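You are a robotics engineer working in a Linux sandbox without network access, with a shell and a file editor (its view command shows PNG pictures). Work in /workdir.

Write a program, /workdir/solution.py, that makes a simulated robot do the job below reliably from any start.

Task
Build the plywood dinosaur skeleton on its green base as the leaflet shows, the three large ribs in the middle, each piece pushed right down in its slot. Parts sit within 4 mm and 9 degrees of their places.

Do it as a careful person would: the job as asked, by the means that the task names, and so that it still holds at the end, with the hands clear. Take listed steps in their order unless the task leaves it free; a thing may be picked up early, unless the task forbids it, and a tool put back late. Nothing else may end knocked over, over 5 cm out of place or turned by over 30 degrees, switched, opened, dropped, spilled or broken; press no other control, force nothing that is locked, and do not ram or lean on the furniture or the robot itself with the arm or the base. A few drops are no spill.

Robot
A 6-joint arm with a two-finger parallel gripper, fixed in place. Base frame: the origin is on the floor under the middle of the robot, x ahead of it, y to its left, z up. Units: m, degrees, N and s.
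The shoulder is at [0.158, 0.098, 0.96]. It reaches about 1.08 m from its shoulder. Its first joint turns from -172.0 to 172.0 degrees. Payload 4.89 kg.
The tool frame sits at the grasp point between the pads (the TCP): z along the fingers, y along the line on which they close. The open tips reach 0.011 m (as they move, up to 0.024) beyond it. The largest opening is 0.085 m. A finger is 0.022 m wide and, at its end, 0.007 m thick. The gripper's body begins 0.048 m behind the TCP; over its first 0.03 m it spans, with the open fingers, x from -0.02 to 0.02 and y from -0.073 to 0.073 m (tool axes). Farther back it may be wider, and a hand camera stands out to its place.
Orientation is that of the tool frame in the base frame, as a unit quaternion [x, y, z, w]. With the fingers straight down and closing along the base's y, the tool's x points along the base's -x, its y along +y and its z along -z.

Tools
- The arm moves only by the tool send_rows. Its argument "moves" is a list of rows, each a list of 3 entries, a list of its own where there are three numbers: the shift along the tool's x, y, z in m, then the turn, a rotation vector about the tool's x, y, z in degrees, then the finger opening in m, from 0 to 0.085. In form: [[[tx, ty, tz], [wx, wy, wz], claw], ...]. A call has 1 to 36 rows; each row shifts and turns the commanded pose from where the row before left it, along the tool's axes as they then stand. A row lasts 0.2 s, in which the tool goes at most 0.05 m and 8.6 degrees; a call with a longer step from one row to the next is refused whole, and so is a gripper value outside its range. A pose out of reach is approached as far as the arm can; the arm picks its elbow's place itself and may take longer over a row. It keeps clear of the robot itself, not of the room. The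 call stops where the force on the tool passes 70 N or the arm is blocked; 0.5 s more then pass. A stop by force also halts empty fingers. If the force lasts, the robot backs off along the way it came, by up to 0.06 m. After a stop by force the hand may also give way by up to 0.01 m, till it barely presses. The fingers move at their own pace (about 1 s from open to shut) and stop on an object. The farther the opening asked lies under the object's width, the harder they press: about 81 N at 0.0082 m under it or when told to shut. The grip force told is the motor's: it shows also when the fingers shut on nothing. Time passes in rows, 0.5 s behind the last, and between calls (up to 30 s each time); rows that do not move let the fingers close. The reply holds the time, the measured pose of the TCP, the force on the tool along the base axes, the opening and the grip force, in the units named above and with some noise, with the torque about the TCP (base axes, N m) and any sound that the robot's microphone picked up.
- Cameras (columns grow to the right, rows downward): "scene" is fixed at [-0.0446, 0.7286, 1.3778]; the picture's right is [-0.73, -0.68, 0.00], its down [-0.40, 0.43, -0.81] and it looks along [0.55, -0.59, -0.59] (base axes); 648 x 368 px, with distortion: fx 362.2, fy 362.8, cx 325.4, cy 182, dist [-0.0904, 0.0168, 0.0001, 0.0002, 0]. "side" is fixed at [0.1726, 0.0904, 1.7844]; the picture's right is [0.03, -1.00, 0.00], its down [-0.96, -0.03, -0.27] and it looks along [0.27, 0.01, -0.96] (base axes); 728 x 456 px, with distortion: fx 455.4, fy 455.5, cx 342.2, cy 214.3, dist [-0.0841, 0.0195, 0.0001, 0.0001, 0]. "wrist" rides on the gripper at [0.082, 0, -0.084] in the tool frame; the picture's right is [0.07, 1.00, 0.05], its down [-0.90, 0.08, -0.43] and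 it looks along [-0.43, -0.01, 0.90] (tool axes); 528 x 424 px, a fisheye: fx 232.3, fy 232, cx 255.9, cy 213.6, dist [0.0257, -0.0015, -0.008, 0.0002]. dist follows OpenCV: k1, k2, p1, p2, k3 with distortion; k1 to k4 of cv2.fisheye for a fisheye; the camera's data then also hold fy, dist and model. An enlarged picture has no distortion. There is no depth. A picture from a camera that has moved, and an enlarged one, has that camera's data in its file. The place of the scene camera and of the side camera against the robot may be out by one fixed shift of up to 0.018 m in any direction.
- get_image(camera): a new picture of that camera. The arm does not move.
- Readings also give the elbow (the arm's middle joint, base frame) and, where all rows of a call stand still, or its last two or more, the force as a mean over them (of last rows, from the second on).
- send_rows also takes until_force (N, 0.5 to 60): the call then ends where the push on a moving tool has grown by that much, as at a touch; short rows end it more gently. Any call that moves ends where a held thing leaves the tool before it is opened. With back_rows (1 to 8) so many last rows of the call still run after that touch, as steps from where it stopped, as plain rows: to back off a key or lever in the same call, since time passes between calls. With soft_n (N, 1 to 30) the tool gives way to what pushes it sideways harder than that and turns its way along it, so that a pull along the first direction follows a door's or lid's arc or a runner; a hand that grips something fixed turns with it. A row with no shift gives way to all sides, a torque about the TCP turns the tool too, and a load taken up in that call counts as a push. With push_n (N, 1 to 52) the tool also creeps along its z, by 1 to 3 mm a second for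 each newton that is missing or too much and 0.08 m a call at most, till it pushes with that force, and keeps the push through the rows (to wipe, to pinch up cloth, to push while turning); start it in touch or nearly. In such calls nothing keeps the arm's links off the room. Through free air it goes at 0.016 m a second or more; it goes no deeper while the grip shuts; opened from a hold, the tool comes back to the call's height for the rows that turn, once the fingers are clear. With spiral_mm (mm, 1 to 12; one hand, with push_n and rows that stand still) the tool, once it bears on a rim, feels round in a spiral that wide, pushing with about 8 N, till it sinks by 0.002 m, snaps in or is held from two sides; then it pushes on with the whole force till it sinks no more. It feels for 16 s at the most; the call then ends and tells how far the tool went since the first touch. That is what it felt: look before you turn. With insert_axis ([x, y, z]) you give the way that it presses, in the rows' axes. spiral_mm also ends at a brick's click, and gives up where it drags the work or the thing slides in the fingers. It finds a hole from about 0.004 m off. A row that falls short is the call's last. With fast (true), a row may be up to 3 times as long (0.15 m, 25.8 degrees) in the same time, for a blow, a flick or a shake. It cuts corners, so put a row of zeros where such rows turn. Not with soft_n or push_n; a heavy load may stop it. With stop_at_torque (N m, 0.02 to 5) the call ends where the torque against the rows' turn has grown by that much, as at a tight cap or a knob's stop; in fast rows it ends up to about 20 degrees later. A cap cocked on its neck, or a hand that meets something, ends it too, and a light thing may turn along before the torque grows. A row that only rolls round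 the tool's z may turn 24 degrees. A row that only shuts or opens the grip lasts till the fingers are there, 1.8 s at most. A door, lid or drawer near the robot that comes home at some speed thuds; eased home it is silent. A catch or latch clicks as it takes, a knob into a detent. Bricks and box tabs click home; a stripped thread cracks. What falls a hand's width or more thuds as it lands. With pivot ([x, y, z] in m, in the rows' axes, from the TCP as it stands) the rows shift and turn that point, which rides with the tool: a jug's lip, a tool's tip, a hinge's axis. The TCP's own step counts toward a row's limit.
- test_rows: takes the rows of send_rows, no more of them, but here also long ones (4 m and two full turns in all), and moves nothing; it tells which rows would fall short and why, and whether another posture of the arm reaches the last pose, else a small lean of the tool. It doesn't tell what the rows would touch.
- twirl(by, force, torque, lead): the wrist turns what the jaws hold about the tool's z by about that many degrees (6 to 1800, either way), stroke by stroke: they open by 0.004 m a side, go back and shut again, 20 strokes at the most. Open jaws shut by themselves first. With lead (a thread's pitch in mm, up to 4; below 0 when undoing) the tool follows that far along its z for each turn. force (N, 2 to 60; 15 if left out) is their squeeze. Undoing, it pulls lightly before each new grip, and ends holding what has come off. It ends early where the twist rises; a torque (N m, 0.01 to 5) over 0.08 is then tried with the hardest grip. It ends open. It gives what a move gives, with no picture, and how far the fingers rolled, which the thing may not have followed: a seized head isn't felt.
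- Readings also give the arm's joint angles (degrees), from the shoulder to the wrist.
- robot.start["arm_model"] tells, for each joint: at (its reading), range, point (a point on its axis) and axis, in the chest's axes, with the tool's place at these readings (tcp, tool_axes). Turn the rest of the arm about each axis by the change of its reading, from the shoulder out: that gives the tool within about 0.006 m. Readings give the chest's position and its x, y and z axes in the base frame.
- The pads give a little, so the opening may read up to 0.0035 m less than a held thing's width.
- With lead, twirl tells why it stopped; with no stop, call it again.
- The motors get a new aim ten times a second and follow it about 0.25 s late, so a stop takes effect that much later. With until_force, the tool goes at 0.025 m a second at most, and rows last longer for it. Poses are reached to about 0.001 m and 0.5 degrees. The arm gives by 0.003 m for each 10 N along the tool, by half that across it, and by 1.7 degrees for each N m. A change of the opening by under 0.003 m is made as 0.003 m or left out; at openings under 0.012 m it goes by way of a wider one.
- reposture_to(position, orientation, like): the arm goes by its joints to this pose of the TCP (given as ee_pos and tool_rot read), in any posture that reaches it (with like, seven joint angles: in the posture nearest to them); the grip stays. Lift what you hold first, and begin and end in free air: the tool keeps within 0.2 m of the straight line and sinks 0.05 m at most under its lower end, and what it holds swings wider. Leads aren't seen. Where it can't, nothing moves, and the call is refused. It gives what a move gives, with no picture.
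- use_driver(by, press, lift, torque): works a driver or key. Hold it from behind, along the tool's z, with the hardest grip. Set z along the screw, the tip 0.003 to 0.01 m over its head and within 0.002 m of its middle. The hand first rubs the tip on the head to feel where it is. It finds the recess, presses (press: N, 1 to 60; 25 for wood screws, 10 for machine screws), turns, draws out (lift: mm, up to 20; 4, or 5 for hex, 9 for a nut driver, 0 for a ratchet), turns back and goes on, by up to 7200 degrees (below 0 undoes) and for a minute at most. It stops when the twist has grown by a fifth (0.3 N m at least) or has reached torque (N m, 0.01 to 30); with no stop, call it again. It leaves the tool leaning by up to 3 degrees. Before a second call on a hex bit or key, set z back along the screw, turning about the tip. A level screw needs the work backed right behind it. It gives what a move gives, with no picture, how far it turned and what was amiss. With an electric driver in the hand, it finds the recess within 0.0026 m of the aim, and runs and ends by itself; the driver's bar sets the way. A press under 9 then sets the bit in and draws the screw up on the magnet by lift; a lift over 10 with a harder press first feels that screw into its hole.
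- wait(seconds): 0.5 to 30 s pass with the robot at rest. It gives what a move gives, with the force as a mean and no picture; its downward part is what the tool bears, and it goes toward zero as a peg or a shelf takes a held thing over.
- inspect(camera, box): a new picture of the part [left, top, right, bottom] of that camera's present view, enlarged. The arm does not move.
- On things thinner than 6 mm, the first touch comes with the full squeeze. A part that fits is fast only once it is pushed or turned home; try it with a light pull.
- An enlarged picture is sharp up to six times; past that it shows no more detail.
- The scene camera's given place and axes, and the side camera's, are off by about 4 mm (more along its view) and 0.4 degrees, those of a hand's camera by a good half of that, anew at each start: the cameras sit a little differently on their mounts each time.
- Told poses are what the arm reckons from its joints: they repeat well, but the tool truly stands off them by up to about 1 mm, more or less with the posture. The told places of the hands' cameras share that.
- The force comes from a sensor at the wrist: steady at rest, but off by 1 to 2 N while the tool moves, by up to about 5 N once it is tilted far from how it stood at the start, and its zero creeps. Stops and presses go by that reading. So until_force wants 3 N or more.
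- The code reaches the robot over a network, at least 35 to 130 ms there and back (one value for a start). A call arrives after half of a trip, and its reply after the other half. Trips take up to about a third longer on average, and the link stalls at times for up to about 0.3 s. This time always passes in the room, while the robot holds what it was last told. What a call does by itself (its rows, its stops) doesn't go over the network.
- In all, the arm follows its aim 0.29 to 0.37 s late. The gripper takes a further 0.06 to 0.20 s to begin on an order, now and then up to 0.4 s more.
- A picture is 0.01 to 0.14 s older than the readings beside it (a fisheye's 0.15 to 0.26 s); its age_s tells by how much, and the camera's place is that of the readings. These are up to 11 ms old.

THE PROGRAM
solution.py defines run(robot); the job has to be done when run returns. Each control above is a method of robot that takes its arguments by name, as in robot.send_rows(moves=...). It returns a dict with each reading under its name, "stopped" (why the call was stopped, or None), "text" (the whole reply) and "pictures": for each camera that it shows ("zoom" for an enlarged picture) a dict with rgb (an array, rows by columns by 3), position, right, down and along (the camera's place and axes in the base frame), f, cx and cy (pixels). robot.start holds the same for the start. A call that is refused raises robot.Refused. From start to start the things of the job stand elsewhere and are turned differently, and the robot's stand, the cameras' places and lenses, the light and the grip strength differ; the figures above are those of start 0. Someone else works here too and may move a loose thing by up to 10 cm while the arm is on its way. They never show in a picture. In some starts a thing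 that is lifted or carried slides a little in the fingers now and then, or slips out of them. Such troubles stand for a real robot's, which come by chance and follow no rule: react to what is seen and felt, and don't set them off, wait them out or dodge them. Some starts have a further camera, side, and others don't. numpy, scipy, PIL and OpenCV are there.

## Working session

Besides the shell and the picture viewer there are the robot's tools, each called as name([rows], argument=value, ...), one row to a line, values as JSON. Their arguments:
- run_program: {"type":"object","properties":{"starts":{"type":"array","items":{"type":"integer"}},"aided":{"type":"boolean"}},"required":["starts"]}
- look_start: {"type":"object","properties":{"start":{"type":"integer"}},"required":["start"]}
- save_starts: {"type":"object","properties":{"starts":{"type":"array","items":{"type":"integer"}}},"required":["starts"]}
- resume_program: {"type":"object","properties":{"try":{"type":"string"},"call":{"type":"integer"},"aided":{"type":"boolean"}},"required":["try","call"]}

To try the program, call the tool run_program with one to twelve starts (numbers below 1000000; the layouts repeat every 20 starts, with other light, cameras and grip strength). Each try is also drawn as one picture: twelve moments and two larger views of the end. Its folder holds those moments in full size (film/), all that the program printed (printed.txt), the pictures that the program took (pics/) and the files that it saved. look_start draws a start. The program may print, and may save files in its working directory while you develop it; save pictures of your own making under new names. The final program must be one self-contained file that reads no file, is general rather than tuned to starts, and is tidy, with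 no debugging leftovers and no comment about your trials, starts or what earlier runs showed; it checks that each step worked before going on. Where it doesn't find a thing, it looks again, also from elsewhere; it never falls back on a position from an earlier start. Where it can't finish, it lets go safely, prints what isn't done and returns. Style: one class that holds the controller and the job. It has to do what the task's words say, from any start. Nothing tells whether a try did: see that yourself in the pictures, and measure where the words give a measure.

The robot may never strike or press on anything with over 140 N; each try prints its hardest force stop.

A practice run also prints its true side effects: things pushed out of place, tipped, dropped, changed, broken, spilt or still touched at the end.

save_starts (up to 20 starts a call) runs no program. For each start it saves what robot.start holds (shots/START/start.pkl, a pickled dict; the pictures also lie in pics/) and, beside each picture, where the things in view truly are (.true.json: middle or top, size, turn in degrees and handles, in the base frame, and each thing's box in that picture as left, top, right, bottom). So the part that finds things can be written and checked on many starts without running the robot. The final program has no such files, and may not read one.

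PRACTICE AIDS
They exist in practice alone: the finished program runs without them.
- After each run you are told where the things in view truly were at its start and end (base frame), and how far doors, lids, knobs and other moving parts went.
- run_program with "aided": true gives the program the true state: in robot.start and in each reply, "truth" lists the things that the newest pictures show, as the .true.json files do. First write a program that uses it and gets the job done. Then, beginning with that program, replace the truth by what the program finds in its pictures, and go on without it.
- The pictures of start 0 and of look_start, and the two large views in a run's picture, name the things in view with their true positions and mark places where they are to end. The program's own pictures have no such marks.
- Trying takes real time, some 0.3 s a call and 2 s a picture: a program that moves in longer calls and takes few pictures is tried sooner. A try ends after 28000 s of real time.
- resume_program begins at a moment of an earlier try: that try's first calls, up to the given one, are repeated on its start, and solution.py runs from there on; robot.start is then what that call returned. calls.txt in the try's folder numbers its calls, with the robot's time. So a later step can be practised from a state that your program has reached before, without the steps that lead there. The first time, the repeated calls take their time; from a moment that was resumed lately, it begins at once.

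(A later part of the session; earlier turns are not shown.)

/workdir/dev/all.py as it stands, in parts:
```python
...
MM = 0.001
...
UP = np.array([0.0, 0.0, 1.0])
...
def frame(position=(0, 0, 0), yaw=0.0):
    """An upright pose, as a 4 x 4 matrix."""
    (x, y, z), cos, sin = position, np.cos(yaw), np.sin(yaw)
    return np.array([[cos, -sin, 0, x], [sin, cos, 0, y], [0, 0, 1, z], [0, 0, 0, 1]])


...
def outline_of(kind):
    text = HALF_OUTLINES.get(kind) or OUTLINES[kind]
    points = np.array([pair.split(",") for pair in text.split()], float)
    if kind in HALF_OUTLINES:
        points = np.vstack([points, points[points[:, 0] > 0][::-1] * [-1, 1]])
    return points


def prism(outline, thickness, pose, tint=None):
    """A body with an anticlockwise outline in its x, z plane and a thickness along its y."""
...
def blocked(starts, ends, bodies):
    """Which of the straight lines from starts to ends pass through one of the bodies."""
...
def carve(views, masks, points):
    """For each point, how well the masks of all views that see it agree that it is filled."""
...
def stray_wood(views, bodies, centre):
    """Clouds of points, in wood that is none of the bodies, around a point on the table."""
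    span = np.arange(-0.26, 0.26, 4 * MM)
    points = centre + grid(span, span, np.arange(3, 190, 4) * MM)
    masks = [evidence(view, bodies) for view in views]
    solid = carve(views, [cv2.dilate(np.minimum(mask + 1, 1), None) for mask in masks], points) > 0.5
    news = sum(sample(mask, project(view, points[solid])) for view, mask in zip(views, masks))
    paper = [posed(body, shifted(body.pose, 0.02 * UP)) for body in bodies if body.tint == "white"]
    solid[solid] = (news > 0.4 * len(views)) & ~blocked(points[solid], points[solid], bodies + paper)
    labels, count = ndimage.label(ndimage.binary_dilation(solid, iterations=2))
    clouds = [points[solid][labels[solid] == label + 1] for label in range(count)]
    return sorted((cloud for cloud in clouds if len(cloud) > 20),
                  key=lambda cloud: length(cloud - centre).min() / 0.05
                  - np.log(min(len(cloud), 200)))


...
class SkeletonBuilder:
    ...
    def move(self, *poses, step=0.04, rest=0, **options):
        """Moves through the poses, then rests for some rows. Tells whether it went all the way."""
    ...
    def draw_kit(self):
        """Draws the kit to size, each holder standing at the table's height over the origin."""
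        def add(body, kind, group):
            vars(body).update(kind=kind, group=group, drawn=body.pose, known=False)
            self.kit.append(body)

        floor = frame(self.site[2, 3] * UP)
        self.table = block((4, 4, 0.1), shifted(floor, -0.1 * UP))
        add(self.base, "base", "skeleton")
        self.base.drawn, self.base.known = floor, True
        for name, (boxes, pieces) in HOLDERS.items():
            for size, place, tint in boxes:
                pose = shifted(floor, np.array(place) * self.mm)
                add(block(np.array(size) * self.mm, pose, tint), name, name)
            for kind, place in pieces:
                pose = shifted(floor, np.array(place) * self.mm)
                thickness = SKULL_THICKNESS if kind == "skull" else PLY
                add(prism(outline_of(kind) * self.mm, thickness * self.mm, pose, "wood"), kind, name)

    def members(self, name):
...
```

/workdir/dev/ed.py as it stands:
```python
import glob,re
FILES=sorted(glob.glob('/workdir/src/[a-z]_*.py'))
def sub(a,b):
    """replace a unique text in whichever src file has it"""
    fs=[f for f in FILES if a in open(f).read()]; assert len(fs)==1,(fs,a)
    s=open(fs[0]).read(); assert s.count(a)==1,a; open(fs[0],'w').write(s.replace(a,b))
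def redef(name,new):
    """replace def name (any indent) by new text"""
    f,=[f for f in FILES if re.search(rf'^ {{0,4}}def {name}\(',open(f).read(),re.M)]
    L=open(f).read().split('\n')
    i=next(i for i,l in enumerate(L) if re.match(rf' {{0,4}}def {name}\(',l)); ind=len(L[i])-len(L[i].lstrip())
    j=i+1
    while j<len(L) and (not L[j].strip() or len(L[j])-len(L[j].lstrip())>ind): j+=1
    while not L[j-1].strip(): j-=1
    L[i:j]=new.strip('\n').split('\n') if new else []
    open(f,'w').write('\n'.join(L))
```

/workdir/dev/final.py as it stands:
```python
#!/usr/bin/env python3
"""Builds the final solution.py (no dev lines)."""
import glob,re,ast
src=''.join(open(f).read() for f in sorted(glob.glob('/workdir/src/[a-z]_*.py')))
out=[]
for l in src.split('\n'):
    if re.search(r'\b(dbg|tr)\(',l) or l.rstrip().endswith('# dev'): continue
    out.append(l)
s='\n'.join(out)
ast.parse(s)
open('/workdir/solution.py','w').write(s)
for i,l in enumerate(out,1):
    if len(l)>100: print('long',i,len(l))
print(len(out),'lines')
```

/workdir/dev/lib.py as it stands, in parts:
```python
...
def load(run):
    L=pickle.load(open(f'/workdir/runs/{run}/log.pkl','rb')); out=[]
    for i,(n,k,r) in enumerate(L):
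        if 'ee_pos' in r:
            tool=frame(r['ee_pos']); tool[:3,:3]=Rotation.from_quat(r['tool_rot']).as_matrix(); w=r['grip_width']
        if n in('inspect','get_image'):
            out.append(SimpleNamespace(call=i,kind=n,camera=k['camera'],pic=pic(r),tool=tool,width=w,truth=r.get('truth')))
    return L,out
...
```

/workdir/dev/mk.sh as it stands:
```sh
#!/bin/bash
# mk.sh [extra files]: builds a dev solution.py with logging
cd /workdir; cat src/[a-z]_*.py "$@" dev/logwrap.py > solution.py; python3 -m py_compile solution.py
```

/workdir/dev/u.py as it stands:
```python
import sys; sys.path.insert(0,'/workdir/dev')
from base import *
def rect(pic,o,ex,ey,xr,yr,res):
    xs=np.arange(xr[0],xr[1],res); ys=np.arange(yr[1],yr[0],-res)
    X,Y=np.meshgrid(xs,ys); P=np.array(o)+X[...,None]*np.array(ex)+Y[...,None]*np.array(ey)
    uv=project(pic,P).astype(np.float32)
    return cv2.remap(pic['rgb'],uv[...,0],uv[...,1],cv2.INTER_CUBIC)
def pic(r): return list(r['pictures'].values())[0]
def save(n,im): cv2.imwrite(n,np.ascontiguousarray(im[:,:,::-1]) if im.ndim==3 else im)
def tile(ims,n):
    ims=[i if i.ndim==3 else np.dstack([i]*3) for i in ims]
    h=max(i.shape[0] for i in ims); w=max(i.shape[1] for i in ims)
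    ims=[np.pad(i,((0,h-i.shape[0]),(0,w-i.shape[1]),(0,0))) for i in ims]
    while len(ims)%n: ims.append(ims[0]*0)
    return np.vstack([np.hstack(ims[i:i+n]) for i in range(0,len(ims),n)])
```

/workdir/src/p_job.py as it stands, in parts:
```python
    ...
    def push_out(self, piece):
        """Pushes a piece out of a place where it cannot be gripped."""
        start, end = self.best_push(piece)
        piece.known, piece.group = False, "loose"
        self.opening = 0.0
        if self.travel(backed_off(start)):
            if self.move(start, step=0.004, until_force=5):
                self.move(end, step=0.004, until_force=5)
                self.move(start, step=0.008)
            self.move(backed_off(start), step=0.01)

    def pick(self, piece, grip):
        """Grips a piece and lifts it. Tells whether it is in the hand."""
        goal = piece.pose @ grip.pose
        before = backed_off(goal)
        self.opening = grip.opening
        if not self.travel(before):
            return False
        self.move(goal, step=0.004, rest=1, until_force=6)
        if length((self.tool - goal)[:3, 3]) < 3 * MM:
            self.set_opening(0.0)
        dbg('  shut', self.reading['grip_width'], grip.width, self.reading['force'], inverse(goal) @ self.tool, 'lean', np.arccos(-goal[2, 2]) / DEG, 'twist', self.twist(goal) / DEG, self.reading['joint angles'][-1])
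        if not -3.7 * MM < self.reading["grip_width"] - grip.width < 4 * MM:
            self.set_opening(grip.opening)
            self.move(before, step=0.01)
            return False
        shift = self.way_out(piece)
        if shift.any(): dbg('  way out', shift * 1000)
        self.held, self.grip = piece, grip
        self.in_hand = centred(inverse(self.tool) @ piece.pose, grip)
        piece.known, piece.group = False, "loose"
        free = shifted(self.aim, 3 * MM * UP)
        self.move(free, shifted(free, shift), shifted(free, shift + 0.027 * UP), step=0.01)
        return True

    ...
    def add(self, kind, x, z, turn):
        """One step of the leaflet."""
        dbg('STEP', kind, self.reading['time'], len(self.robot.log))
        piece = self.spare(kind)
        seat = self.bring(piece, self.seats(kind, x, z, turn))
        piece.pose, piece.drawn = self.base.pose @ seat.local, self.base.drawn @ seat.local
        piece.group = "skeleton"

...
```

```bash
cd /workdir/dev && cat > t41.py <<'EOF'
from lib import *
L,out=load('030_start4')
for i,(n,k,r) in enumerate(L):
    if r.get('stopped'): print(i,r['stopped'][:200],round(np.linalg.norm(k['moves'][0][0])*1000,1),k.get('until_force'),r['force'])
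for i in range(1700,1709):
    n,k,r=L[i]
    if 'ee_pos' in r: print(i,n,len(k['moves']),k['moves'][0],r['time'],r['ee_pos'],r['force'],r['grip_width'], Rotation.from_quat(r['tool_rot']).as_matrix()[:,2].round(2))
print(L[1706][2]['text'])
EOF
timeout 500 python3 t41.py | cut -c1-260; grep -n -B12 -A6 "170[0-9]" ../runs/030_start4/dbg.txt | head -5; tail -30 ../runs/030_start4/dbg.txt | cut -c1-200
```

```text
15 stopped in row 12: the force on the tool changed by as much as was asked; the commanded pose now lies on the row's line, as far along as the tool got 1.9 4 [0.0, 0.1, 1.1]
52 stopped in row 4: the force on the tool changed by as much as was asked; the commanded pose now lies on the row's line, as far along as the tool got 2.2 5 [1.3, 0.7, 1.4]
87 stopped in row 6: the held thing left the tool; the commanded pose is now the measured one 30.5 None [-1.4, -0.8, 0.9]
115 stopped in row 9: the force on the tool changed by as much as was asked; the commanded pose now lies on the row's line, as far along as the tool got 2.6 12 [-0.9, -1.4, 2.3]
145 stopped in row 18: the held thing left the tool; the commanded pose is now the measured one 37.4 None [0.4, -0.2, 0.4]
171 stopped in row 9: the force on the tool changed by as much as was asked; the commanded pose now lies on the row's line, as far along as the tool got 2.6 12 [1.5, -0.1, 0.6]
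342 stopped in row 4: the force on the tool changed by as much as was asked; the commanded pose now lies on the row's line, as far along as the tool got 2.3 5 [0.7, 0.2, 1.4]
531 stopped in row 4: the force on the tool changed by as much as was asked; the commanded pose now lies on the row's line, as far along as the tool got 2.3 5 [1.2, -0.5, 0.3]
538 stopped in row 4: the force on the tool changed by as much as was asked; the commanded pose now lies on the row's line, as far along as the tool got 2.3 5 [1.2, -0.2, -0.3]
701 stopped in row 4: the force on the tool changed by as much as was asked; the commanded pose now lies on the row's line, as far along as the tool got 2.3 5 [0.5, -0.1, 0.0]
730 stopped in row 15: the force on the tool changed by as much as was asked; the commanded pose now lies on the row's line, as far along as the tool got 2.8 12 [1.5, -0.1, 0.3]
862 stopped in row 4: the force on the tool changed by as much as was asked; the commanded pose now lies on the row's line, as far along as the tool got 2.2 5 [0.1, -0.1, 0.7]
905 stopped in row 4: the force on the tool changed by as much as was asked; the commanded pose now lies on the row's line, as far along as the tool got 2.3 5 [0.1, -0.2, 2.0]
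1013 stopped in row 15: the force on the tool changed by as much as was asked; the commanded pose now lies on the row's line, as far along as the tool got 2.8 12 [0.7, 0.3, 1.6]
1111 stopped in row 3: the force on the tool changed by as much as was asked; the commanded pose now lies on the row's line, as far along as the tool got 2.3 5 [0.5, 0.2, 0.1]
1141 stopped in row 15: the force on the tool changed by as much as was asked; the commanded pose now lies on the row's line, as far along as the tool got 2.8 12 [-0.2, -1.1, 2.6]
1224 stopped in row 4: the force on the tool changed by as much as was asked; the commanded pose now lies on the row's line, as far along as the tool got 2.2 5 [1.0, 0.0, 0.4]
1404 stopped in row 4: the force on the tool changed by as much as was asked; the commanded pose now lies on the row's line, as far along as the tool got 2.3 5 [0.1, -1.1, 2.9]
1706 stopped in row 5: the force on the tool passed its limit at 113 N (the readings are from after the stop); the commanded pose is now the measured one 2.3 5 [2.0, 0.4, 0.7]
1741 stopped in row 4: the force on the tool changed by as much as was asked; the commanded pose now lies on the row's line, as far along as the tool got 2.3 5 [1.1, -0.5, 0.7]
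1701 send_rows 7 [[4.705e-05, 2.118e-05, 0.03447578], [0.048291, 0.02027, -0.061957], 0.0] 2394.1 [0.3649, 0.1112, 0.7822] [0.9, -0.4, 0.1] 0.0488 [-0.   -0.01 -1.  ]
1703 send_rows 3 [[0.00018988, 0.00014204, 0.00728453], [0.063417, -0.04283, -0.07309], 0.0] 2395.7 [0.3652, 0.1112, 0.7747] [1.3, -0.3, 0.1] 0.0488 [-0.   -0.01 -1.  ]
1704 send_rows 3 [[0.00030765, 0.00066836, -3.67e-06], [0.0, 0.0, 0.0], 0.0] 2397.1 [0.3651, 0.1121, 0.7747] [1.4, -0.4, -0.2] 0.0488 [-0.   -0.01 -1.  ]
1706 send_rows 6 [[8.3e-07, 1.198e-05, 0.00224997], [0.0, 0.0, 0.0], 0.0] 2398.7 [0.3659, 0.1124, 0.772] [2.0, 0.4, 0.7] 0.0488 [-0.   -0.01 -1.  ]
time: 2398.7
ee_pos: [0.3659, 0.1124, 0.772]
tool_rot: [0.113, 0.994, -0.004, -0.001]
force: [2.0, 0.4, 0.7]
torque: [-0.09, 0.22, -0.02]
grip_width: 0.0488
grasp_force: 83.3
joint angles: [-3.8, 8.0, 0.0, 151.2, 159.1, 90.4, 9.2]
elbow: [0.1199, 0.0031, 1.3812]
joints allow a turn about the tool's z of: [160.0, -180.0]
chest position: [0.0004, -0.0, 0.9599]
chest axes: [[1.0, 0.0, -0.0004], [0.0, 1.0, 0.0001], [0.0004, -0.0001, 1.0]]
stops so far: 1, the hardest at 113 N
stopped in row 5: the force on the tool passed its limit at 113 N (the readings are from after the stop); the commanded pose is now the measured one
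      truth [1.338, -0.709, 0.691] 99 99.27
  plan seat w6 at[-21  38] l54/45 f0.8 c9
  shut 0.0064 0.006221 [2.6, -0.5, -1.0] <0.5 0.7 0.3 | 0.1 0.2 -0.2> lean 54.27 twist 97.58 -97.6
   held 0.8696
   slid <0.1 -0.0 0.2 | -0.0 -0.0 -0.0>
      truth [1.414, 0.314, 0.517] 0 0.06448
   fit base 13 0.9263 <0.7 -0.2 -0.0 | 0.0 -0.0 -0.1>
   held 0.9618
   slid <-0.2 0.2 0.9 | -0.0 0.4 -0.1>
      truth [0.965, 0.022, 0.335] 0 0.3484
   fit base 13 0.961 <-0.2 0.0 -0.1 | 0.0 0.0 0.1>
   miss [0.176, -0.384, -0.0]
  in (0, 0) <-0.1 0.4 -0.0 | 0.2 0.0 -0.1> [0.9, -0.1, 1.2]
   pushed 0.8986 0.8897
   fit horn piece 1 0.9437 <-0.0 -0.1 0.5 | -0.2 0.2 0.2>
      truth [0.734, -0.187, -1.699] 0 0.2748
   fit base 14 0.9467 <-0.6 0.3 0.1 | 0.0 0.0 -0.1>
   fit large rib 1 0.9043 <0.4 -0.0 -0.0 | 0.1 -0.4 0.3>
   fit large rib 1 0.9576 <-0.1 -0.1 0.2 | 0.1 -0.1 0.1>
   fit small rib 1 0.873 <-0.2 -0.1 -0.2 | 0.0 0.4 0.2>
   fit small rib 1 0.9192 <0.0 -0.0 0.6 | -0.1 -0.0 0.1>
   fit tail bone 1 0.8649 <0.0 -0.0 0.6 | 0.1 -0.1 0.1>
   fit tail bone 1 0.8718 <-0.0 0.4 0.6 | 0.2 0.3 0.1>
   fit tail bone 1 0.875 <-0.1 -0.3 0.8 | -0.3 -0.2 0.2>
   fit small leg frame 1 0.9155 <0.2 -0.1 -0.4 | -0.2 -0.2 0.6>
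   fit large leg frame 1 0.9128 <0.5 -0.3 0.4 | -0.1 -0.3 0.4>
   fit neck frill 1 0.9479 <-0.3 -0.2 -0.4 | 0.0 0.0 0.2>
   fit horn piece 1 0.9057 <-0.4 -0.3 -0.4 | 0.1 0.1 0.2>
   fit backbone 1 0.8512 <-0.2 -0.1 0.2 | -0.1 0.0 -0.0>
   fit skull 1 0.9176 <0.3 0.0 -0.0 | 0.1 -0.3 0.3>
```

```bash
cd /workdir/dev && python3 - <<'EOF'
from ed import *
sub('''        self.move(goal, step=0.004, rest=1, until_force=6)
''','''        creep = [goal @ frame(-gap * MM * UP) for gap in (4, 3, 2, 1, 0, 0)]
        self.move(*creep, step=0.003, until_force=6)
''')
sub('''                add(prism(outline_of(kind) * self.mm, thickness * self.mm, pose, "wood"), kind, name)
''','''                piece = prism(outline_of(kind) * self.mm, thickness * self.mm, pose, "wood")
                add(piece, kind, name)
''')
sub('''    solid = carve(views, [cv2.dilate(np.minimum(mask + 1, 1), None) for mask in masks], points) > 0.5
''','''    possible = [cv2.dilate(np.minimum(mask + 1, 1), None) for mask in masks]
    solid = carve(views, possible, points) > 0.5
''')
sub('''    solid[solid] = (news > 0.4 * len(views)) & ~blocked(points[solid], points[solid], bodies + paper)
''','''    taken = blocked(points[solid], points[solid], bodies + paper)
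    solid[solid] = (news > 0.4 * len(views)) & ~taken
''')
sub('''            if self.move(start, step=0.004, until_force=5):
''','''            if self.move(start, step=0.002, until_force=5):
''')
EOF
cd /workdir; python3 dev/final.py; dev/mk.sh
```

```text
1706 lines
```

run_program(starts=[100,101,102,104,105,107])

```text
start 100: the program ran to its end; ended at 717 s after 399 calls; force stops 0; side effects: none; picture: runs/031_start100/film.png
truly, at the start (base frame, m): small leg frame middle [0.291, 0.475, 0.796], turned 118.0 degrees; large leg frame middle [0.341, 0.502, 0.801], turned 118.0 degrees; large rib middle [0.677, -0.018, 0.79], turned 130.0 degrees; large rib middle [0.736, -0.089, 0.79], turned 130.0 degrees; large rib middle [0.751, -0.017, 0.79], turned 130.0 degrees; small rib middle [0.633, -0.055, 0.78], turned 130.0 degrees; small rib middle [0.692, -0.125, 0.78], turned 130.0 degrees; tail bone middle [0.578, -0.078, 0.764], turned 130.0 degrees; tail bone middle [0.618, -0.127, 0.764], turned 130.0 degrees; tail bone middle [0.659, -0.175, 0.764], turned 130.0 degrees; neck frill middle [0.24, 0.448, 0.782], turned 118.0 degrees; horn piece middle [0.218, 0.368, 0.771], turned 118.0 degrees; dinosaur skull middle [0.437, 0.553, 0.76], turned -90.0 degrees; dinosaur backbone middle [0.359, 0.172, 0.786], turned -53.0 degrees; backbone holder middle [0.358, 0.173, 0.777], turned -53.0 degrees; rib holder middle [0.684, -0.072, 0.745], turned -50.0 degrees
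truly, at the end (base frame, m): small leg frame middle [0.455, 0.293, 0.794], turned 42.0 degrees; large leg frame middle [0.54, 0.199, 0.8], turned 42.0 degrees; large rib middle [0.484, 0.261, 0.832], turned 42.0 degrees; large rib middle [0.498, 0.246, 0.835], turned 42.0 degrees; large rib middle [0.512, 0.23, 0.835], turned 42.0 degrees; small rib middle [0.47, 0.277, 0.836], turned 42.0 degrees; small rib middle [0.526, 0.214, 0.844], turned 42.0 degrees; tail bone middle [0.558, 0.179, 0.842], turned 42.0 degrees; tail bone middle [0.573, 0.162, 0.831], turned 42.0 degrees; tail bone middle [0.588, 0.145, 0.82], turned 42.0 degrees; neck frill middle [0.439, 0.312, 0.85], turned 42.0 degrees; horn piece middle [0.408, 0.346, 0.869], turned 42.0 degrees; dinosaur skull middle [0.402, 0.352, 0.84], turned -48.0 degrees; dinosaur backbone middle [0.498, 0.245, 0.824], turned -48.0 degrees; skeleton base middle [0.497, 0.246, 0.745], turned -48.0 degrees; leaflet middle [0.695, 0.39, 0.865], turned -60.0 degrees
The large rib slipped out of the fingers.

start 101: the program ran to its end; ended at 551 s after 316 calls; force stops 0; side effects: none; picture: runs/031_start101/film.png
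truly, at the start (base frame, m): small leg frame middle [0.195, 0.69, 0.792], turned 135.0 degrees; large leg frame middle [0.235, 0.73, 0.797], turned 135.0 degrees; large rib middle [0.639, 0.294, 0.786], turned 115.0 degrees; large rib middle [0.676, 0.213, 0.786], turned 115.0 degrees; large rib middle [0.708, 0.277, 0.786], turned 115.0 degrees; small rib middle [0.588, 0.271, 0.777], turned 115.0 degrees; small rib middle [0.626, 0.19, 0.777], turned 115.0 degrees; tail bone middle [0.531, 0.263, 0.762], turned 115.0 degrees; tail bone middle [0.556, 0.207, 0.762], turned 115.0 degrees; tail bone middle [0.582, 0.151, 0.762], turned 115.0 degrees; neck frill middle [0.156, 0.65, 0.779], turned 135.0 degrees; horn piece middle [0.158, 0.57, 0.768], turned 135.0 degrees; dinosaur skull middle [0.285, 0.853, 0.758], turned -60.0 degrees; dinosaur backbone middle [0.325, 0.374, 0.783], turned -53.0 degrees; rib holder middle [0.632, 0.242, 0.743], turned -65.0 degrees; backbone holder middle [0.324, 0.374, 0.774], turned -53.0 degrees
truly, at the end (base frame, m): small leg frame middle [0.404, 0.546, 0.791], turned 41.0 degrees; large leg frame middle [0.484, 0.453, 0.796], turned 41.0 degrees; large rib middle [0.43, 0.515, 0.827], turned -139.0 degrees; large rib middle [0.444, 0.499, 0.83], turned 41.0 degrees; large rib middle [0.457, 0.484, 0.831], turned 41.0 degrees; small rib middle [0.417, 0.53, 0.832], turned -139.0 degrees; small rib middle [0.47, 0.468, 0.839], turned 41.0 degrees; tail bone middle [0.501, 0.433, 0.837], turned 40.0 degrees; tail bone middle [0.515, 0.416, 0.827], turned 41.0 degrees; tail bone middle [0.53, 0.399, 0.816], turned 41.0 degrees; neck frill middle [0.388, 0.564, 0.845], turned 41.0 degrees; horn piece middle [0.359,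 0.599, 0.864], turned -139.0 degrees; dinosaur skull middle [0.353, 0.605, 0.836], turned -49.0 degrees; dinosaur backbone middle [0.444, 0.499, 0.82], turned -49.0 degrees; leaflet middle [0.531, 0.669, 0.865], turned -47.0 degrees; skeleton base middle [0.444, 0.499, 0.743], turned -49.0 degrees

start 102: the program ran to its end; ended at 571 s after 315 calls; force stops 0; side effects: none; picture: runs/031_start102/film.png
truly, at the start (base frame, m): small leg frame middle [0.257, 0.614, 0.795], turned 135.0 degrees; large leg frame middle [0.297, 0.654, 0.8], turned 135.0 degrees; large rib middle [0.647, 0.156, 0.789], turned 118.0 degrees; large rib middle [0.689, 0.076, 0.789], turned 118.0 degrees; large rib middle [0.718, 0.142, 0.789], turned 118.0 degrees; small rib middle [0.597, 0.13, 0.78], turned 118.0 degrees; small rib middle [0.639, 0.049, 0.78], turned 118.0 degrees; tail bone middle [0.539, 0.118, 0.764], turned 118.0 degrees; tail bone middle [0.568, 0.063, 0.764], turned 118.0 degrees; tail bone middle [0.597, 0.008, 0.764], turned 118.0 degrees; neck frill middle [0.217, 0.574, 0.781], turned 135.0 degrees; horn piece middle [0.218, 0.493, 0.77], turned 135.0 degrees; dinosaur skull middle [0.092, 0.523, 0.76], turned 134.0 degrees; dinosaur backbone middle [0.347, 0.246, 0.786], turned -61.0 degrees; rib holder middle [0.643, 0.103, 0.745], turned -62.0 degrees
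truly, at the end (base frame, m): small leg frame middle [0.415, 0.416, 0.794], turned 24.0 degrees; large leg frame middle [0.464, 0.302, 0.799], turned 23.0 degrees; large rib middle [0.431, 0.378, 0.831], turned -157.0 degrees; large rib middle [0.439, 0.359, 0.834], turned -156.0 degrees; large rib middle [0.448, 0.34, 0.834], turned -157.0 degrees; small rib middle [0.423, 0.398, 0.835], turned -157.0 degrees; small rib middle [0.456, 0.321, 0.843], turned -157.0 degrees; tail bone middle [0.475, 0.278, 0.841], turned 23.0 degrees; tail bone middle [0.484, 0.257, 0.83], turned 23.0 degrees; tail bone middle [0.493, 0.236, 0.819], turned 23.0 degrees; neck frill middle [0.405, 0.439, 0.849], turned 24.0 degrees; horn piece middle [0.387, 0.481, 0.867], turned -156.0 degrees; dinosaur skull middle [0.383, 0.489, 0.839], turned -67.0 degrees; dinosaur backbone middle [0.44, 0.358, 0.824], turned -67.0 degrees; skeleton base middle [0.439, 0.359, 0.745], turned -67.0 degrees; leaflet middle [0.621, 0.518, 0.879], turned -52.0 degrees

start 104: the program ran to its end; ended at 620 s after 338 calls; force stops 0; side effects: none; picture: runs/031_start104/film.png
truly, at the start (base frame, m): small leg frame middle [0.384, 0.408, 0.809], turned 105.0 degrees; large leg frame middle [0.444, 0.424, 0.814], turned 105.0 degrees; large rib middle [0.714, -0.209, 0.802], turned 92.0 degrees; large rib middle [0.717, -0.308, 0.802], turned 92.0 degrees; large rib middle [0.778, -0.257, 0.802], turned 92.0 degrees; small rib middle [0.652, -0.21, 0.792], turned 92.0 degrees; small rib middle [0.654, -0.31, 0.792], turned 92.0 degrees; tail bone middle [0.589, -0.193, 0.775], turned 92.0 degrees; tail bone middle [0.591, -0.262, 0.775], turned 92.0 degrees; tail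 bone middle [0.593, -0.33, 0.775], turned 92.0 degrees; neck frill middle [0.324, 0.392, 0.794], turned 105.0 degrees; horn piece middle [0.28, 0.314, 0.782], turned 105.0 degrees; dinosaur skull middle [0.604, 0.119, 0.77], turned -75.0 degrees; dinosaur backbone middle [0.383, -0.068, 0.799], turned -78.0 degrees; backbone holder middle [0.383, -0.067, 0.789], turned -78.0 degrees; rib holder middle [0.684, -0.259, 0.754], turned -88.0 degrees
truly, at the end (base frame, m): small leg frame middle [0.494, 0.135, 0.808], turned 16.0 degrees; large leg frame middle [0.532, 0.003, 0.813], turned 16.0 degrees; large rib middle [0.507, 0.091, 0.848], turned 16.0 degrees; large rib middle [0.513, 0.069, 0.851], turned 15.0 degrees; large rib middle [0.519, 0.047, 0.852], turned 16.0 degrees; small rib middle [0.5, 0.113, 0.853], turned 16.0 degrees; small rib middle [0.525, 0.025, 0.861], turned 16.0 degrees; tail bone middle [0.539, -0.024, 0.859], turned 16.0 degrees; tail bone middle [0.546, -0.049, 0.848], turned 16.0 degrees; tail bone middle [0.553, -0.073, 0.835], turned 16.0 degrees; neck frill middle [0.487, 0.161, 0.868], turned 16.0 degrees; horn piece middle [0.473, 0.21, 0.888], turned 16.0 degrees; dinosaur skull middle [0.47, 0.219, 0.857], turned -74.0 degrees; dinosaur backbone middle [0.513, 0.068, 0.84], turned -74.0 degrees; skeleton base middle [0.513, 0.069, 0.754], turned -74.0 degrees; leaflet middle [0.744, 0.123, 0.882], turned -75.0 degrees

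start 105: the program ran to its end; ended at 627 s after 339 calls; force stops 0; side effects: none; picture: runs/031_start105/film.png
truly, at the start (base frame, m): small leg frame middle [0.241, 0.77, 0.801], turned 135.0 degrees; large leg frame middle [0.288, 0.816, 0.807], turned 135.0 degrees; large rib middle [0.718, 0.294, 0.795], turned 135.0 degrees; large rib middle [0.792, 0.221, 0.795], turned 135.0 degrees; large rib middle [0.801, 0.304, 0.795], turned 135.0 degrees; small rib middle [0.673, 0.248, 0.784], turned 135.0 degrees; small rib middle [0.747, 0.175, 0.784], turned 135.0 degrees; tail bone middle [0.614, 0.215, 0.766], turned 135.0 degrees; tail bone middle [0.664, 0.165, 0.766], turned 135.0 degrees; tail bone middle [0.715, 0.115, 0.766], turned 135.0 degrees; neck frill middle [0.195, 0.725, 0.786], turned 135.0 degrees; horn piece middle [0.196, 0.632, 0.773], turned 135.0 degrees; dinosaur skull middle [0.356, 0.861, 0.761], turned -4.0 degrees; dinosaur backbone middle [0.387, 0.339, 0.791], turned -47.0 degrees; backbone holder middle [0.386, 0.34, 0.781], turned -47.0 degrees; skeleton base middle [0.487, 0.47, 0.745], turned -56.0 degrees
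truly, at the end (base frame, m): small leg frame middle [0.448, 0.529, 0.8], turned 34.0 degrees; large leg frame middle [0.528, 0.411, 0.806], turned 34.0 degrees; large rib middle [0.474, 0.49, 0.842], turned -146.0 degrees; large rib middle [0.487, 0.47, 0.846], turned -146.0 degrees; large rib middle [0.501, 0.45, 0.847], turned 34.0 degrees; small rib middle [0.461, 0.509, 0.848], turned -146.0 degrees; small rib middle [0.514, 0.43, 0.856], turned 34.0 degrees; tail bone middle [0.544, 0.386, 0.854], turned 34.0 degrees; tail bone middle [0.559, 0.364, 0.842], turned 34.0 degrees; tail bone middle [0.574, 0.343, 0.829], turned 34.0 degrees; neck frill middle [0.432, 0.552, 0.863], turned 34.0 degrees; horn piece middle [0.402, 0.596, 0.884], turned -146.0 degrees; dinosaur skull middle [0.397, 0.604, 0.852], turned -56.0 degrees; dinosaur backbone middle [0.488, 0.469, 0.834], turned -56.0 degrees; skeleton base middle [0.488, 0.47, 0.745], turned -56.0 degrees; leaflet middle [0.661, 0.64, 0.864], turned -45.0 degrees
The tail bone slipped out of the fingers.

start 107: the program ran to its end; ended at 578 s after 315 calls; force stops 0; side effects: none; picture: runs/031_start107/film.png
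truly, at the start (base frame, m): small leg frame middle [0.147, 0.708, 0.797], turned 132.0 degrees; large leg frame middle [0.194, 0.75, 0.802], turned 132.0 degrees; large rib middle [0.637, 0.305, 0.79], turned 137.0 degrees; large rib middle [0.711, 0.236, 0.79], turned 137.0 degrees; large rib middle [0.717, 0.316, 0.79], turned 137.0 degrees; small rib middle [0.594, 0.258, 0.78], turned 137.0 degrees; small rib middle [0.668, 0.189, 0.78], turned 137.0 degrees; tail bone middle [0.537, 0.225, 0.762], turned 137.0 degrees; tail bone middle [0.588, 0.178, 0.762], turned 137.0 degrees; tail bone middle [0.639, 0.13, 0.762], turned 137.0 degrees; neck frill middle [0.1, 0.666, 0.781], turned 132.0 degrees; horn piece middle [0.096, 0.575, 0.769], turned 132.0 degrees; dinosaur skull middle [0.303, 0.859, 0.758], turned 165.0 degrees; dinosaur backbone middle [0.312, 0.39, 0.787], turned -35.0 degrees; rib holder middle [0.653, 0.247, 0.741], turned -43.0 degrees
truly, at the end (base frame, m): small leg frame middle [0.364, 0.544, 0.796], turned 52.0 degrees; large leg frame middle [0.473, 0.457, 0.801], turned 52.0 degrees; large rib middle [0.4, 0.515, 0.837], turned 52.0 degrees; large rib middle [0.418, 0.501, 0.84], turned 52.0 degrees; large rib middle [0.437, 0.486, 0.841], turned 52.0 degrees; small rib middle [0.382, 0.529, 0.842], turned 52.0 degrees; small rib middle [0.455, 0.472, 0.85], turned 52.0 degrees; tail bone middle [0.496, 0.439, 0.848], turned 52.0 degrees; tail bone middle [0.516, 0.424, 0.836], turned 51.0 degrees; tail bone middle [0.536, 0.408, 0.824], turned 52.0 degrees; neck frill middle [0.343, 0.561, 0.857], turned 52.0 degrees; horn piece middle [0.302, 0.592, 0.877], turned -128.0 degrees; dinosaur skull middle [0.295, 0.598, 0.846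], turned -38.0 degrees; dinosaur backbone middle [0.419, 0.5, 0.829], turned -38.0 degrees; skeleton base middle [0.419, 0.501, 0.741], turned -39.0 degrees; leaflet middle [0.541, 0.681, 0.864], turned -46.0 degrees
```

```bash
cd /workdir; ls runs/031_start100; cat runs/031_start100/printed.txt | cut -c1-300; tail -3 runs/031_start100/calls.txt | cut -c1-200; python3 dev/rep.py 031
```

```text
calls.txt
dbg.txt
film
film.png
log.pkl
pics
printed.txt
solution.py
states.pkl
The large rib slipped out of the fingers.
397 713.5 s send_rows
398 713.6 s inspect
399 716.6 s send_rows
== 031_start100 steps 14 The large rib slipped out of the fingers.
   2: slid <-0.0 -0.1 6.0 | 0.0 -0.1 -0.0>
   6: SHORT stopped in row 7: the held thing left the tool; the commanded pose is now the measured one ['heard: thud'] <511.9 230.5 1000.6 | -72.9 -164.4 -0.1> <707.7 26.6 1001.0 | 36.1 -176.2 -0.2>
   6: SLIPPED large rib 144 <707.7 26.6 1001.0 | 36.1 -176.2 -0.2>
   6: cloud 1428 [0.713, -0.042, 0.769]
   6: poses large rib 3.638 [0.891, 0.893, 0.892, 0.885, 0.472, 0.373, 0.4, 0.302, 0.3]
   6: FOUND large rib 0.8932 <745.9 -4.6 755.8 | -38.4 -103.7 104.2>
   6: plan flat w76 at[ 0 30] l0/0 f3.0 c16
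   6: cloud 1086 [0.803, 0.099, 0.748]
   6: poses large rib 3.627 [0.953]
   6: FOUND large rib 0.9527 <815.7 149.3 740.5 | -15.8 -119.4 119.2>
   6: plan seat w13 at[ 0 83] l45/45 f4.7 c12
   6: shut 0.0132 0.01337 [1.0, -0.5, 4.1] <0.0 -0.0 -0.8 | -0.2 0.1 -0.0> lean 45.07 twist -83.28 83.3
   11: pushed 0.8571 0.6296
== 031_start101 steps 14 
== 031_start102 steps 14 
   9: fit rib holder 4 0.288 <10.6 -0.3 0.0 | 0.0 -0.0 -0.0>
== 031_start104 steps 14 
    CLEAR 12
    plan up w19 at[-5 34] l0/0 f0.4 c1
   4: slid <0.2 0.2 4.8 | 0.4 0.1 0.3>
   6: slid <0.1 0.1 7.1 | -0.1 0.2 0.2>
   7: slid <0.1 0.1 6.4 | -0.3 -0.2 -0.2>
   12: slid <-0.7 0.4 2.4 | -0.0 0.2 -0.0>
   13: held 0.54
   13: slid <1.2 0.3 8.0 | 0.0 -4.0 0.0>
   13: slid <1.8 0.1 -2.1 | 0.0 -3.0 0.0>
== 031_start105 steps 14 The tail bone slipped out of the fingers.
   11: SHORT stopped in row 15: the held thing left the tool; the commanded pose is now the measured one ['heard: thud'] <573.5 343.4 952.4 | 84.1 159.1 -0.2> <625.1 259.6 952.3 | 30.4 177.4 -0.7>
   11: SLIPPED tail bone 242 <625.1 259.6 952.3 | 30.4 177.4 -0.7>
   11: cloud 816 [0.63, 0.22, 0.765]
   11: poses tail bone 3.711 [0.931]
   11: FOUND tail bone 0.9306 <650.0 213.6 757.3 | 61.2 -80.5 -80.7>
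   11: plan seat w45 at[ 0 18] l36/54 f4.3 c11
   11: shut 0.0451 0.04524 [-2.6, -0.4, 0.7] <-0.0 -0.4 -0.2 | -0.0 -0.1 -0.1> lean 35.91 twist -25.86 25.8
== 031_start107 steps 14 
   13: pushed 0.7727 0.5588
```

View /workdir/runs/031_start100/film.png

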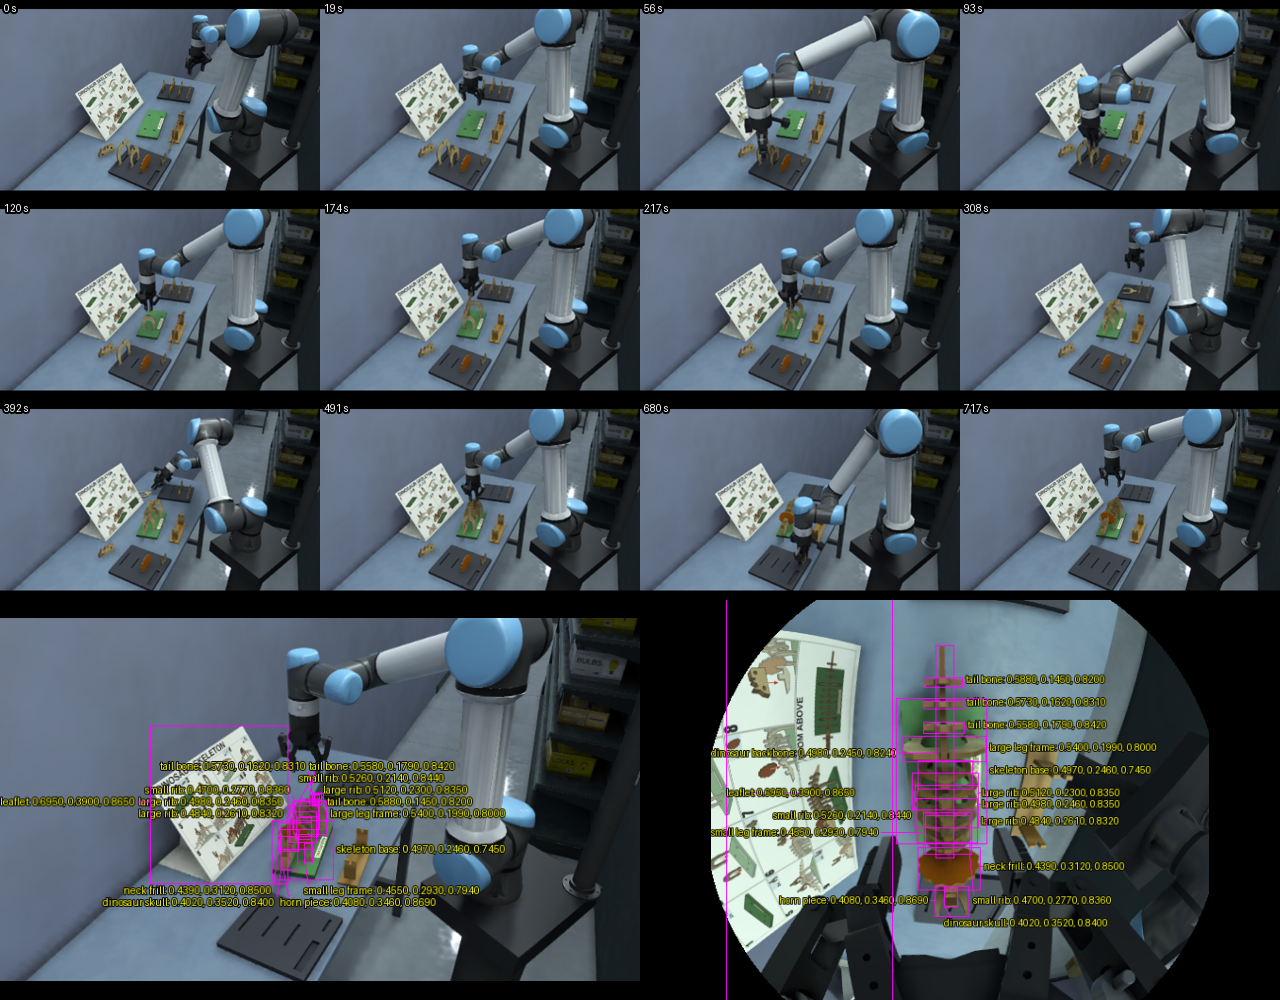

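```bash
cd /workdir; grep -n -B22 -A8 "rib holder 4 0.288" runs/031_start102/dbg.txt | cut -c1-170; echo; grep -n -A22 "STEP skull" runs/031_start104/dbg.txt | cut -c1-170; tail -15 runs/031_start104/dbg.txt
```

```text
108-   slid <-0.0 -0.4 0.4 | -0.4 0.1 -0.0>
109-   fit base 7 0.9691 <-0.0 -0.1 0.1 | 0.0 0.0 0.0>
110-   miss [0.106, -0.025, -0.0]
111-  in (0, 0) <-0.3 -0.5 0.3 | 0.0 -0.0 -0.0> [-0.8, -1.5, 12.1]
112-   pushed 0.8269 0.717
113-   fit small rib 1 0.8615 <-0.1 -0.2 0.0 | -0.3 0.0 -0.0>
114-STEP small rib 319 175
115-   fit rib holder 5 0.9807 <-0.0 0.2 0.0 | -0.0 -0.0 0.0>
116-   fit small rib 1 0.9314 <-0.1 -0.1 0.0 | -0.3 0.0 0.0>
117-  shut 0.0133 0.01318 [0.4, 0.2, 1.9] <0.2 0.0 0.2 | -0.1 0.1 -0.0> lean 0.3243 twist 36.1 -36.2
118-   held 0.9057
119-   slid <0.1 -0.1 0.6 | 0.2 -0.0 -0.0>
120-   fit base 8 0.9311 <-0.2 0.3 0.0 | 0.0 0.0 -0.0>
121-   held 0.9091
122-   slid <0.0 -0.2 -0.1 | -0.1 -0.0 0.0>
123-   fit base 8 0.951 <-0.0 -0.1 0.1 | 0.0 0.0 -0.0>
124-   miss [-0.294, 0.09, 0.0]
125-  in (0, 0) <0.2 -0.5 0.6 | 0.1 -0.0 0.2> [-2.6, -0.9, 10.8]
126-   pushed 0.7909 0.8
127-   fit small rib 1 0.9357 <0.4 -0.1 -0.2 | -0.2 0.0 -0.2>
128-STEP tail bone 350.9 194
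129-   fit rib holder 4 0.7714 <0.1 -0.3 0.0 | -0.0 -0.0 -0.0>
130:   fit rib holder 4 0.288 <10.6 -0.3 0.0 | 0.0 -0.0 -0.0>
131-   fit rib holder 4 0.7714 <0.1 -0.3 0.0 | -0.0 -0.0 -0.0>
132-   fit tail bone 1 0.9155 <-0.1 -0.1 0.0 | -0.1 0.1 -0.1>
133-  shut 0.0397 0.03955 [0.2, 0.7, 1.9] <-0.3 -0.5 0.1 | -0.1 -0.2 0.2> lean 0.1784 twist 29.52 -29.5
134-   held 0.8793
135-   slid <0.1 -0.3 -0.8 | -0.1 -0.4 -0.3>
136-   fit base 9 0.9624 <-0.4 0.4 0.0 | 0.0 0.0 0.0>
137-   held 0.9573
138-   slid <-0.1 -0.1 0.3 | -0.0 0.1 -0.0>

202:STEP skull 535.1 294
203-   fit skull 1 0.9783 <0.1 -0.1 0.1 | -0.0 0.0 0.0>
204-  shut 0.0192 0.01914 [-0.4, 0.0, 0.6] <-0.5 -0.5 -1.0 | 0.0 -0.2 0.3> lean 0.203 twist 18.56 -18.4
205-   held 0.54
206-   slid <1.2 0.3 8.0 | 0.0 -4.0 0.0>
207-   fit base 13 0.8684 <-0.1 0.1 -0.0 | 0.0 0.0 0.2>
208-   held 0.7302
209-   slid <1.8 0.1 -2.1 | 0.0 -3.0 0.0>
210-   fit base 13 0.9051 <-0.0 -0.2 -0.0 | 0.0 0.0 -0.0>
211-   miss [-0.522, 0.032, -0.0]
212-  in (0, 0) <0.4 0.0 1.0 | -0.4 0.1 0.1> [-0.4, 0.0, 1.8]
213-   pushed 0.6715 0.708
214-   fit skull 1 0.9725 <0.5 0.1 -0.4 | -0.0 0.1 -0.1>
215-STEP horn piece 570.6 313
216-   fit leg holder 2 0.9813 <0.4 0.2 0.0 | 0.0 -0.0 0.0>
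217-   fit horn piece 1 0.9609 <-0.1 -0.3 0.0 | -0.4 0.1 -0.0>
218-  shut 0.0497 0.04965 [-0.4, 0.1, 0.6] <-0.1 0.7 -0.5 | 0.1 -0.1 -0.1> lean 0.3776 twist -19.47 19.5
219-   held 0.7736
220-   slid <-0.0 0.4 -0.1 | -0.1 0.2 0.0>
221-   fit base 14 0.8402 <0.4 -0.3 -0.0 | 0.0 0.0 0.1>
222-   held 0.7159
223-   slid <0.0 -0.3 0.0 | 0.0 -0.0 0.1>
224-   fit base 14 0.8412 <-0.1 0.1 -0.1 | 0.0 0.0 0.0>
   fit base 15 0.8973 <-0.6 0.7 0.0 | -0.0 0.0 -0.4>
   fit large rib 1 0.8421 <-0.8 0.3 0.3 | 0.1 0.8 -0.4>
   fit large rib 1 0.8739 <-0.1 0.2 -0.1 | 0.2 0.2 -0.3>
   fit large rib 1 0.8879 <-0.6 -0.0 0.1 | 0.1 0.6 -0.4>
   fit small rib 1 0.807 <-0.2 0.3 0.4 | 0.4 0.2 -0.7>
   fit small rib 1 0.8506 <-0.1 0.3 0.3 | 0.5 0.4 -0.3>
   fit tail bone 1 0.8438 <-0.2 -0.2 0.9 | 0.2 0.5 0.1>
   fit tail bone 1 0.8182 <-0.1 0.2 0.8 | 0.7 0.5 -0.1>
   fit tail bone 1 0.7778 <0.0 0.3 0.3 | 0.6 0.1 -0.0>
   fit small leg frame 1 0.8714 <0.3 0.2 -0.8 | -0.1 -0.3 -0.3>
   fit large leg frame 1 0.8769 <-0.6 0.4 -0.7 | 0.3 0.3 0.1>
   fit neck frill 1 0.875 <0.1 -0.2 0.0 | -0.2 0.0 0.0>
   fit horn piece 1 0.8478 <-0.2 0.2 -0.2 | 0.3 0.3 0.3>
   fit backbone 1 0.7944 <0.2 -0.0 0.5 | -0.1 -0.1 -0.0>
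   fit skull 1 0.8462 <0.1 0.1 0.0 | -0.1 -0.1 0.1>
```

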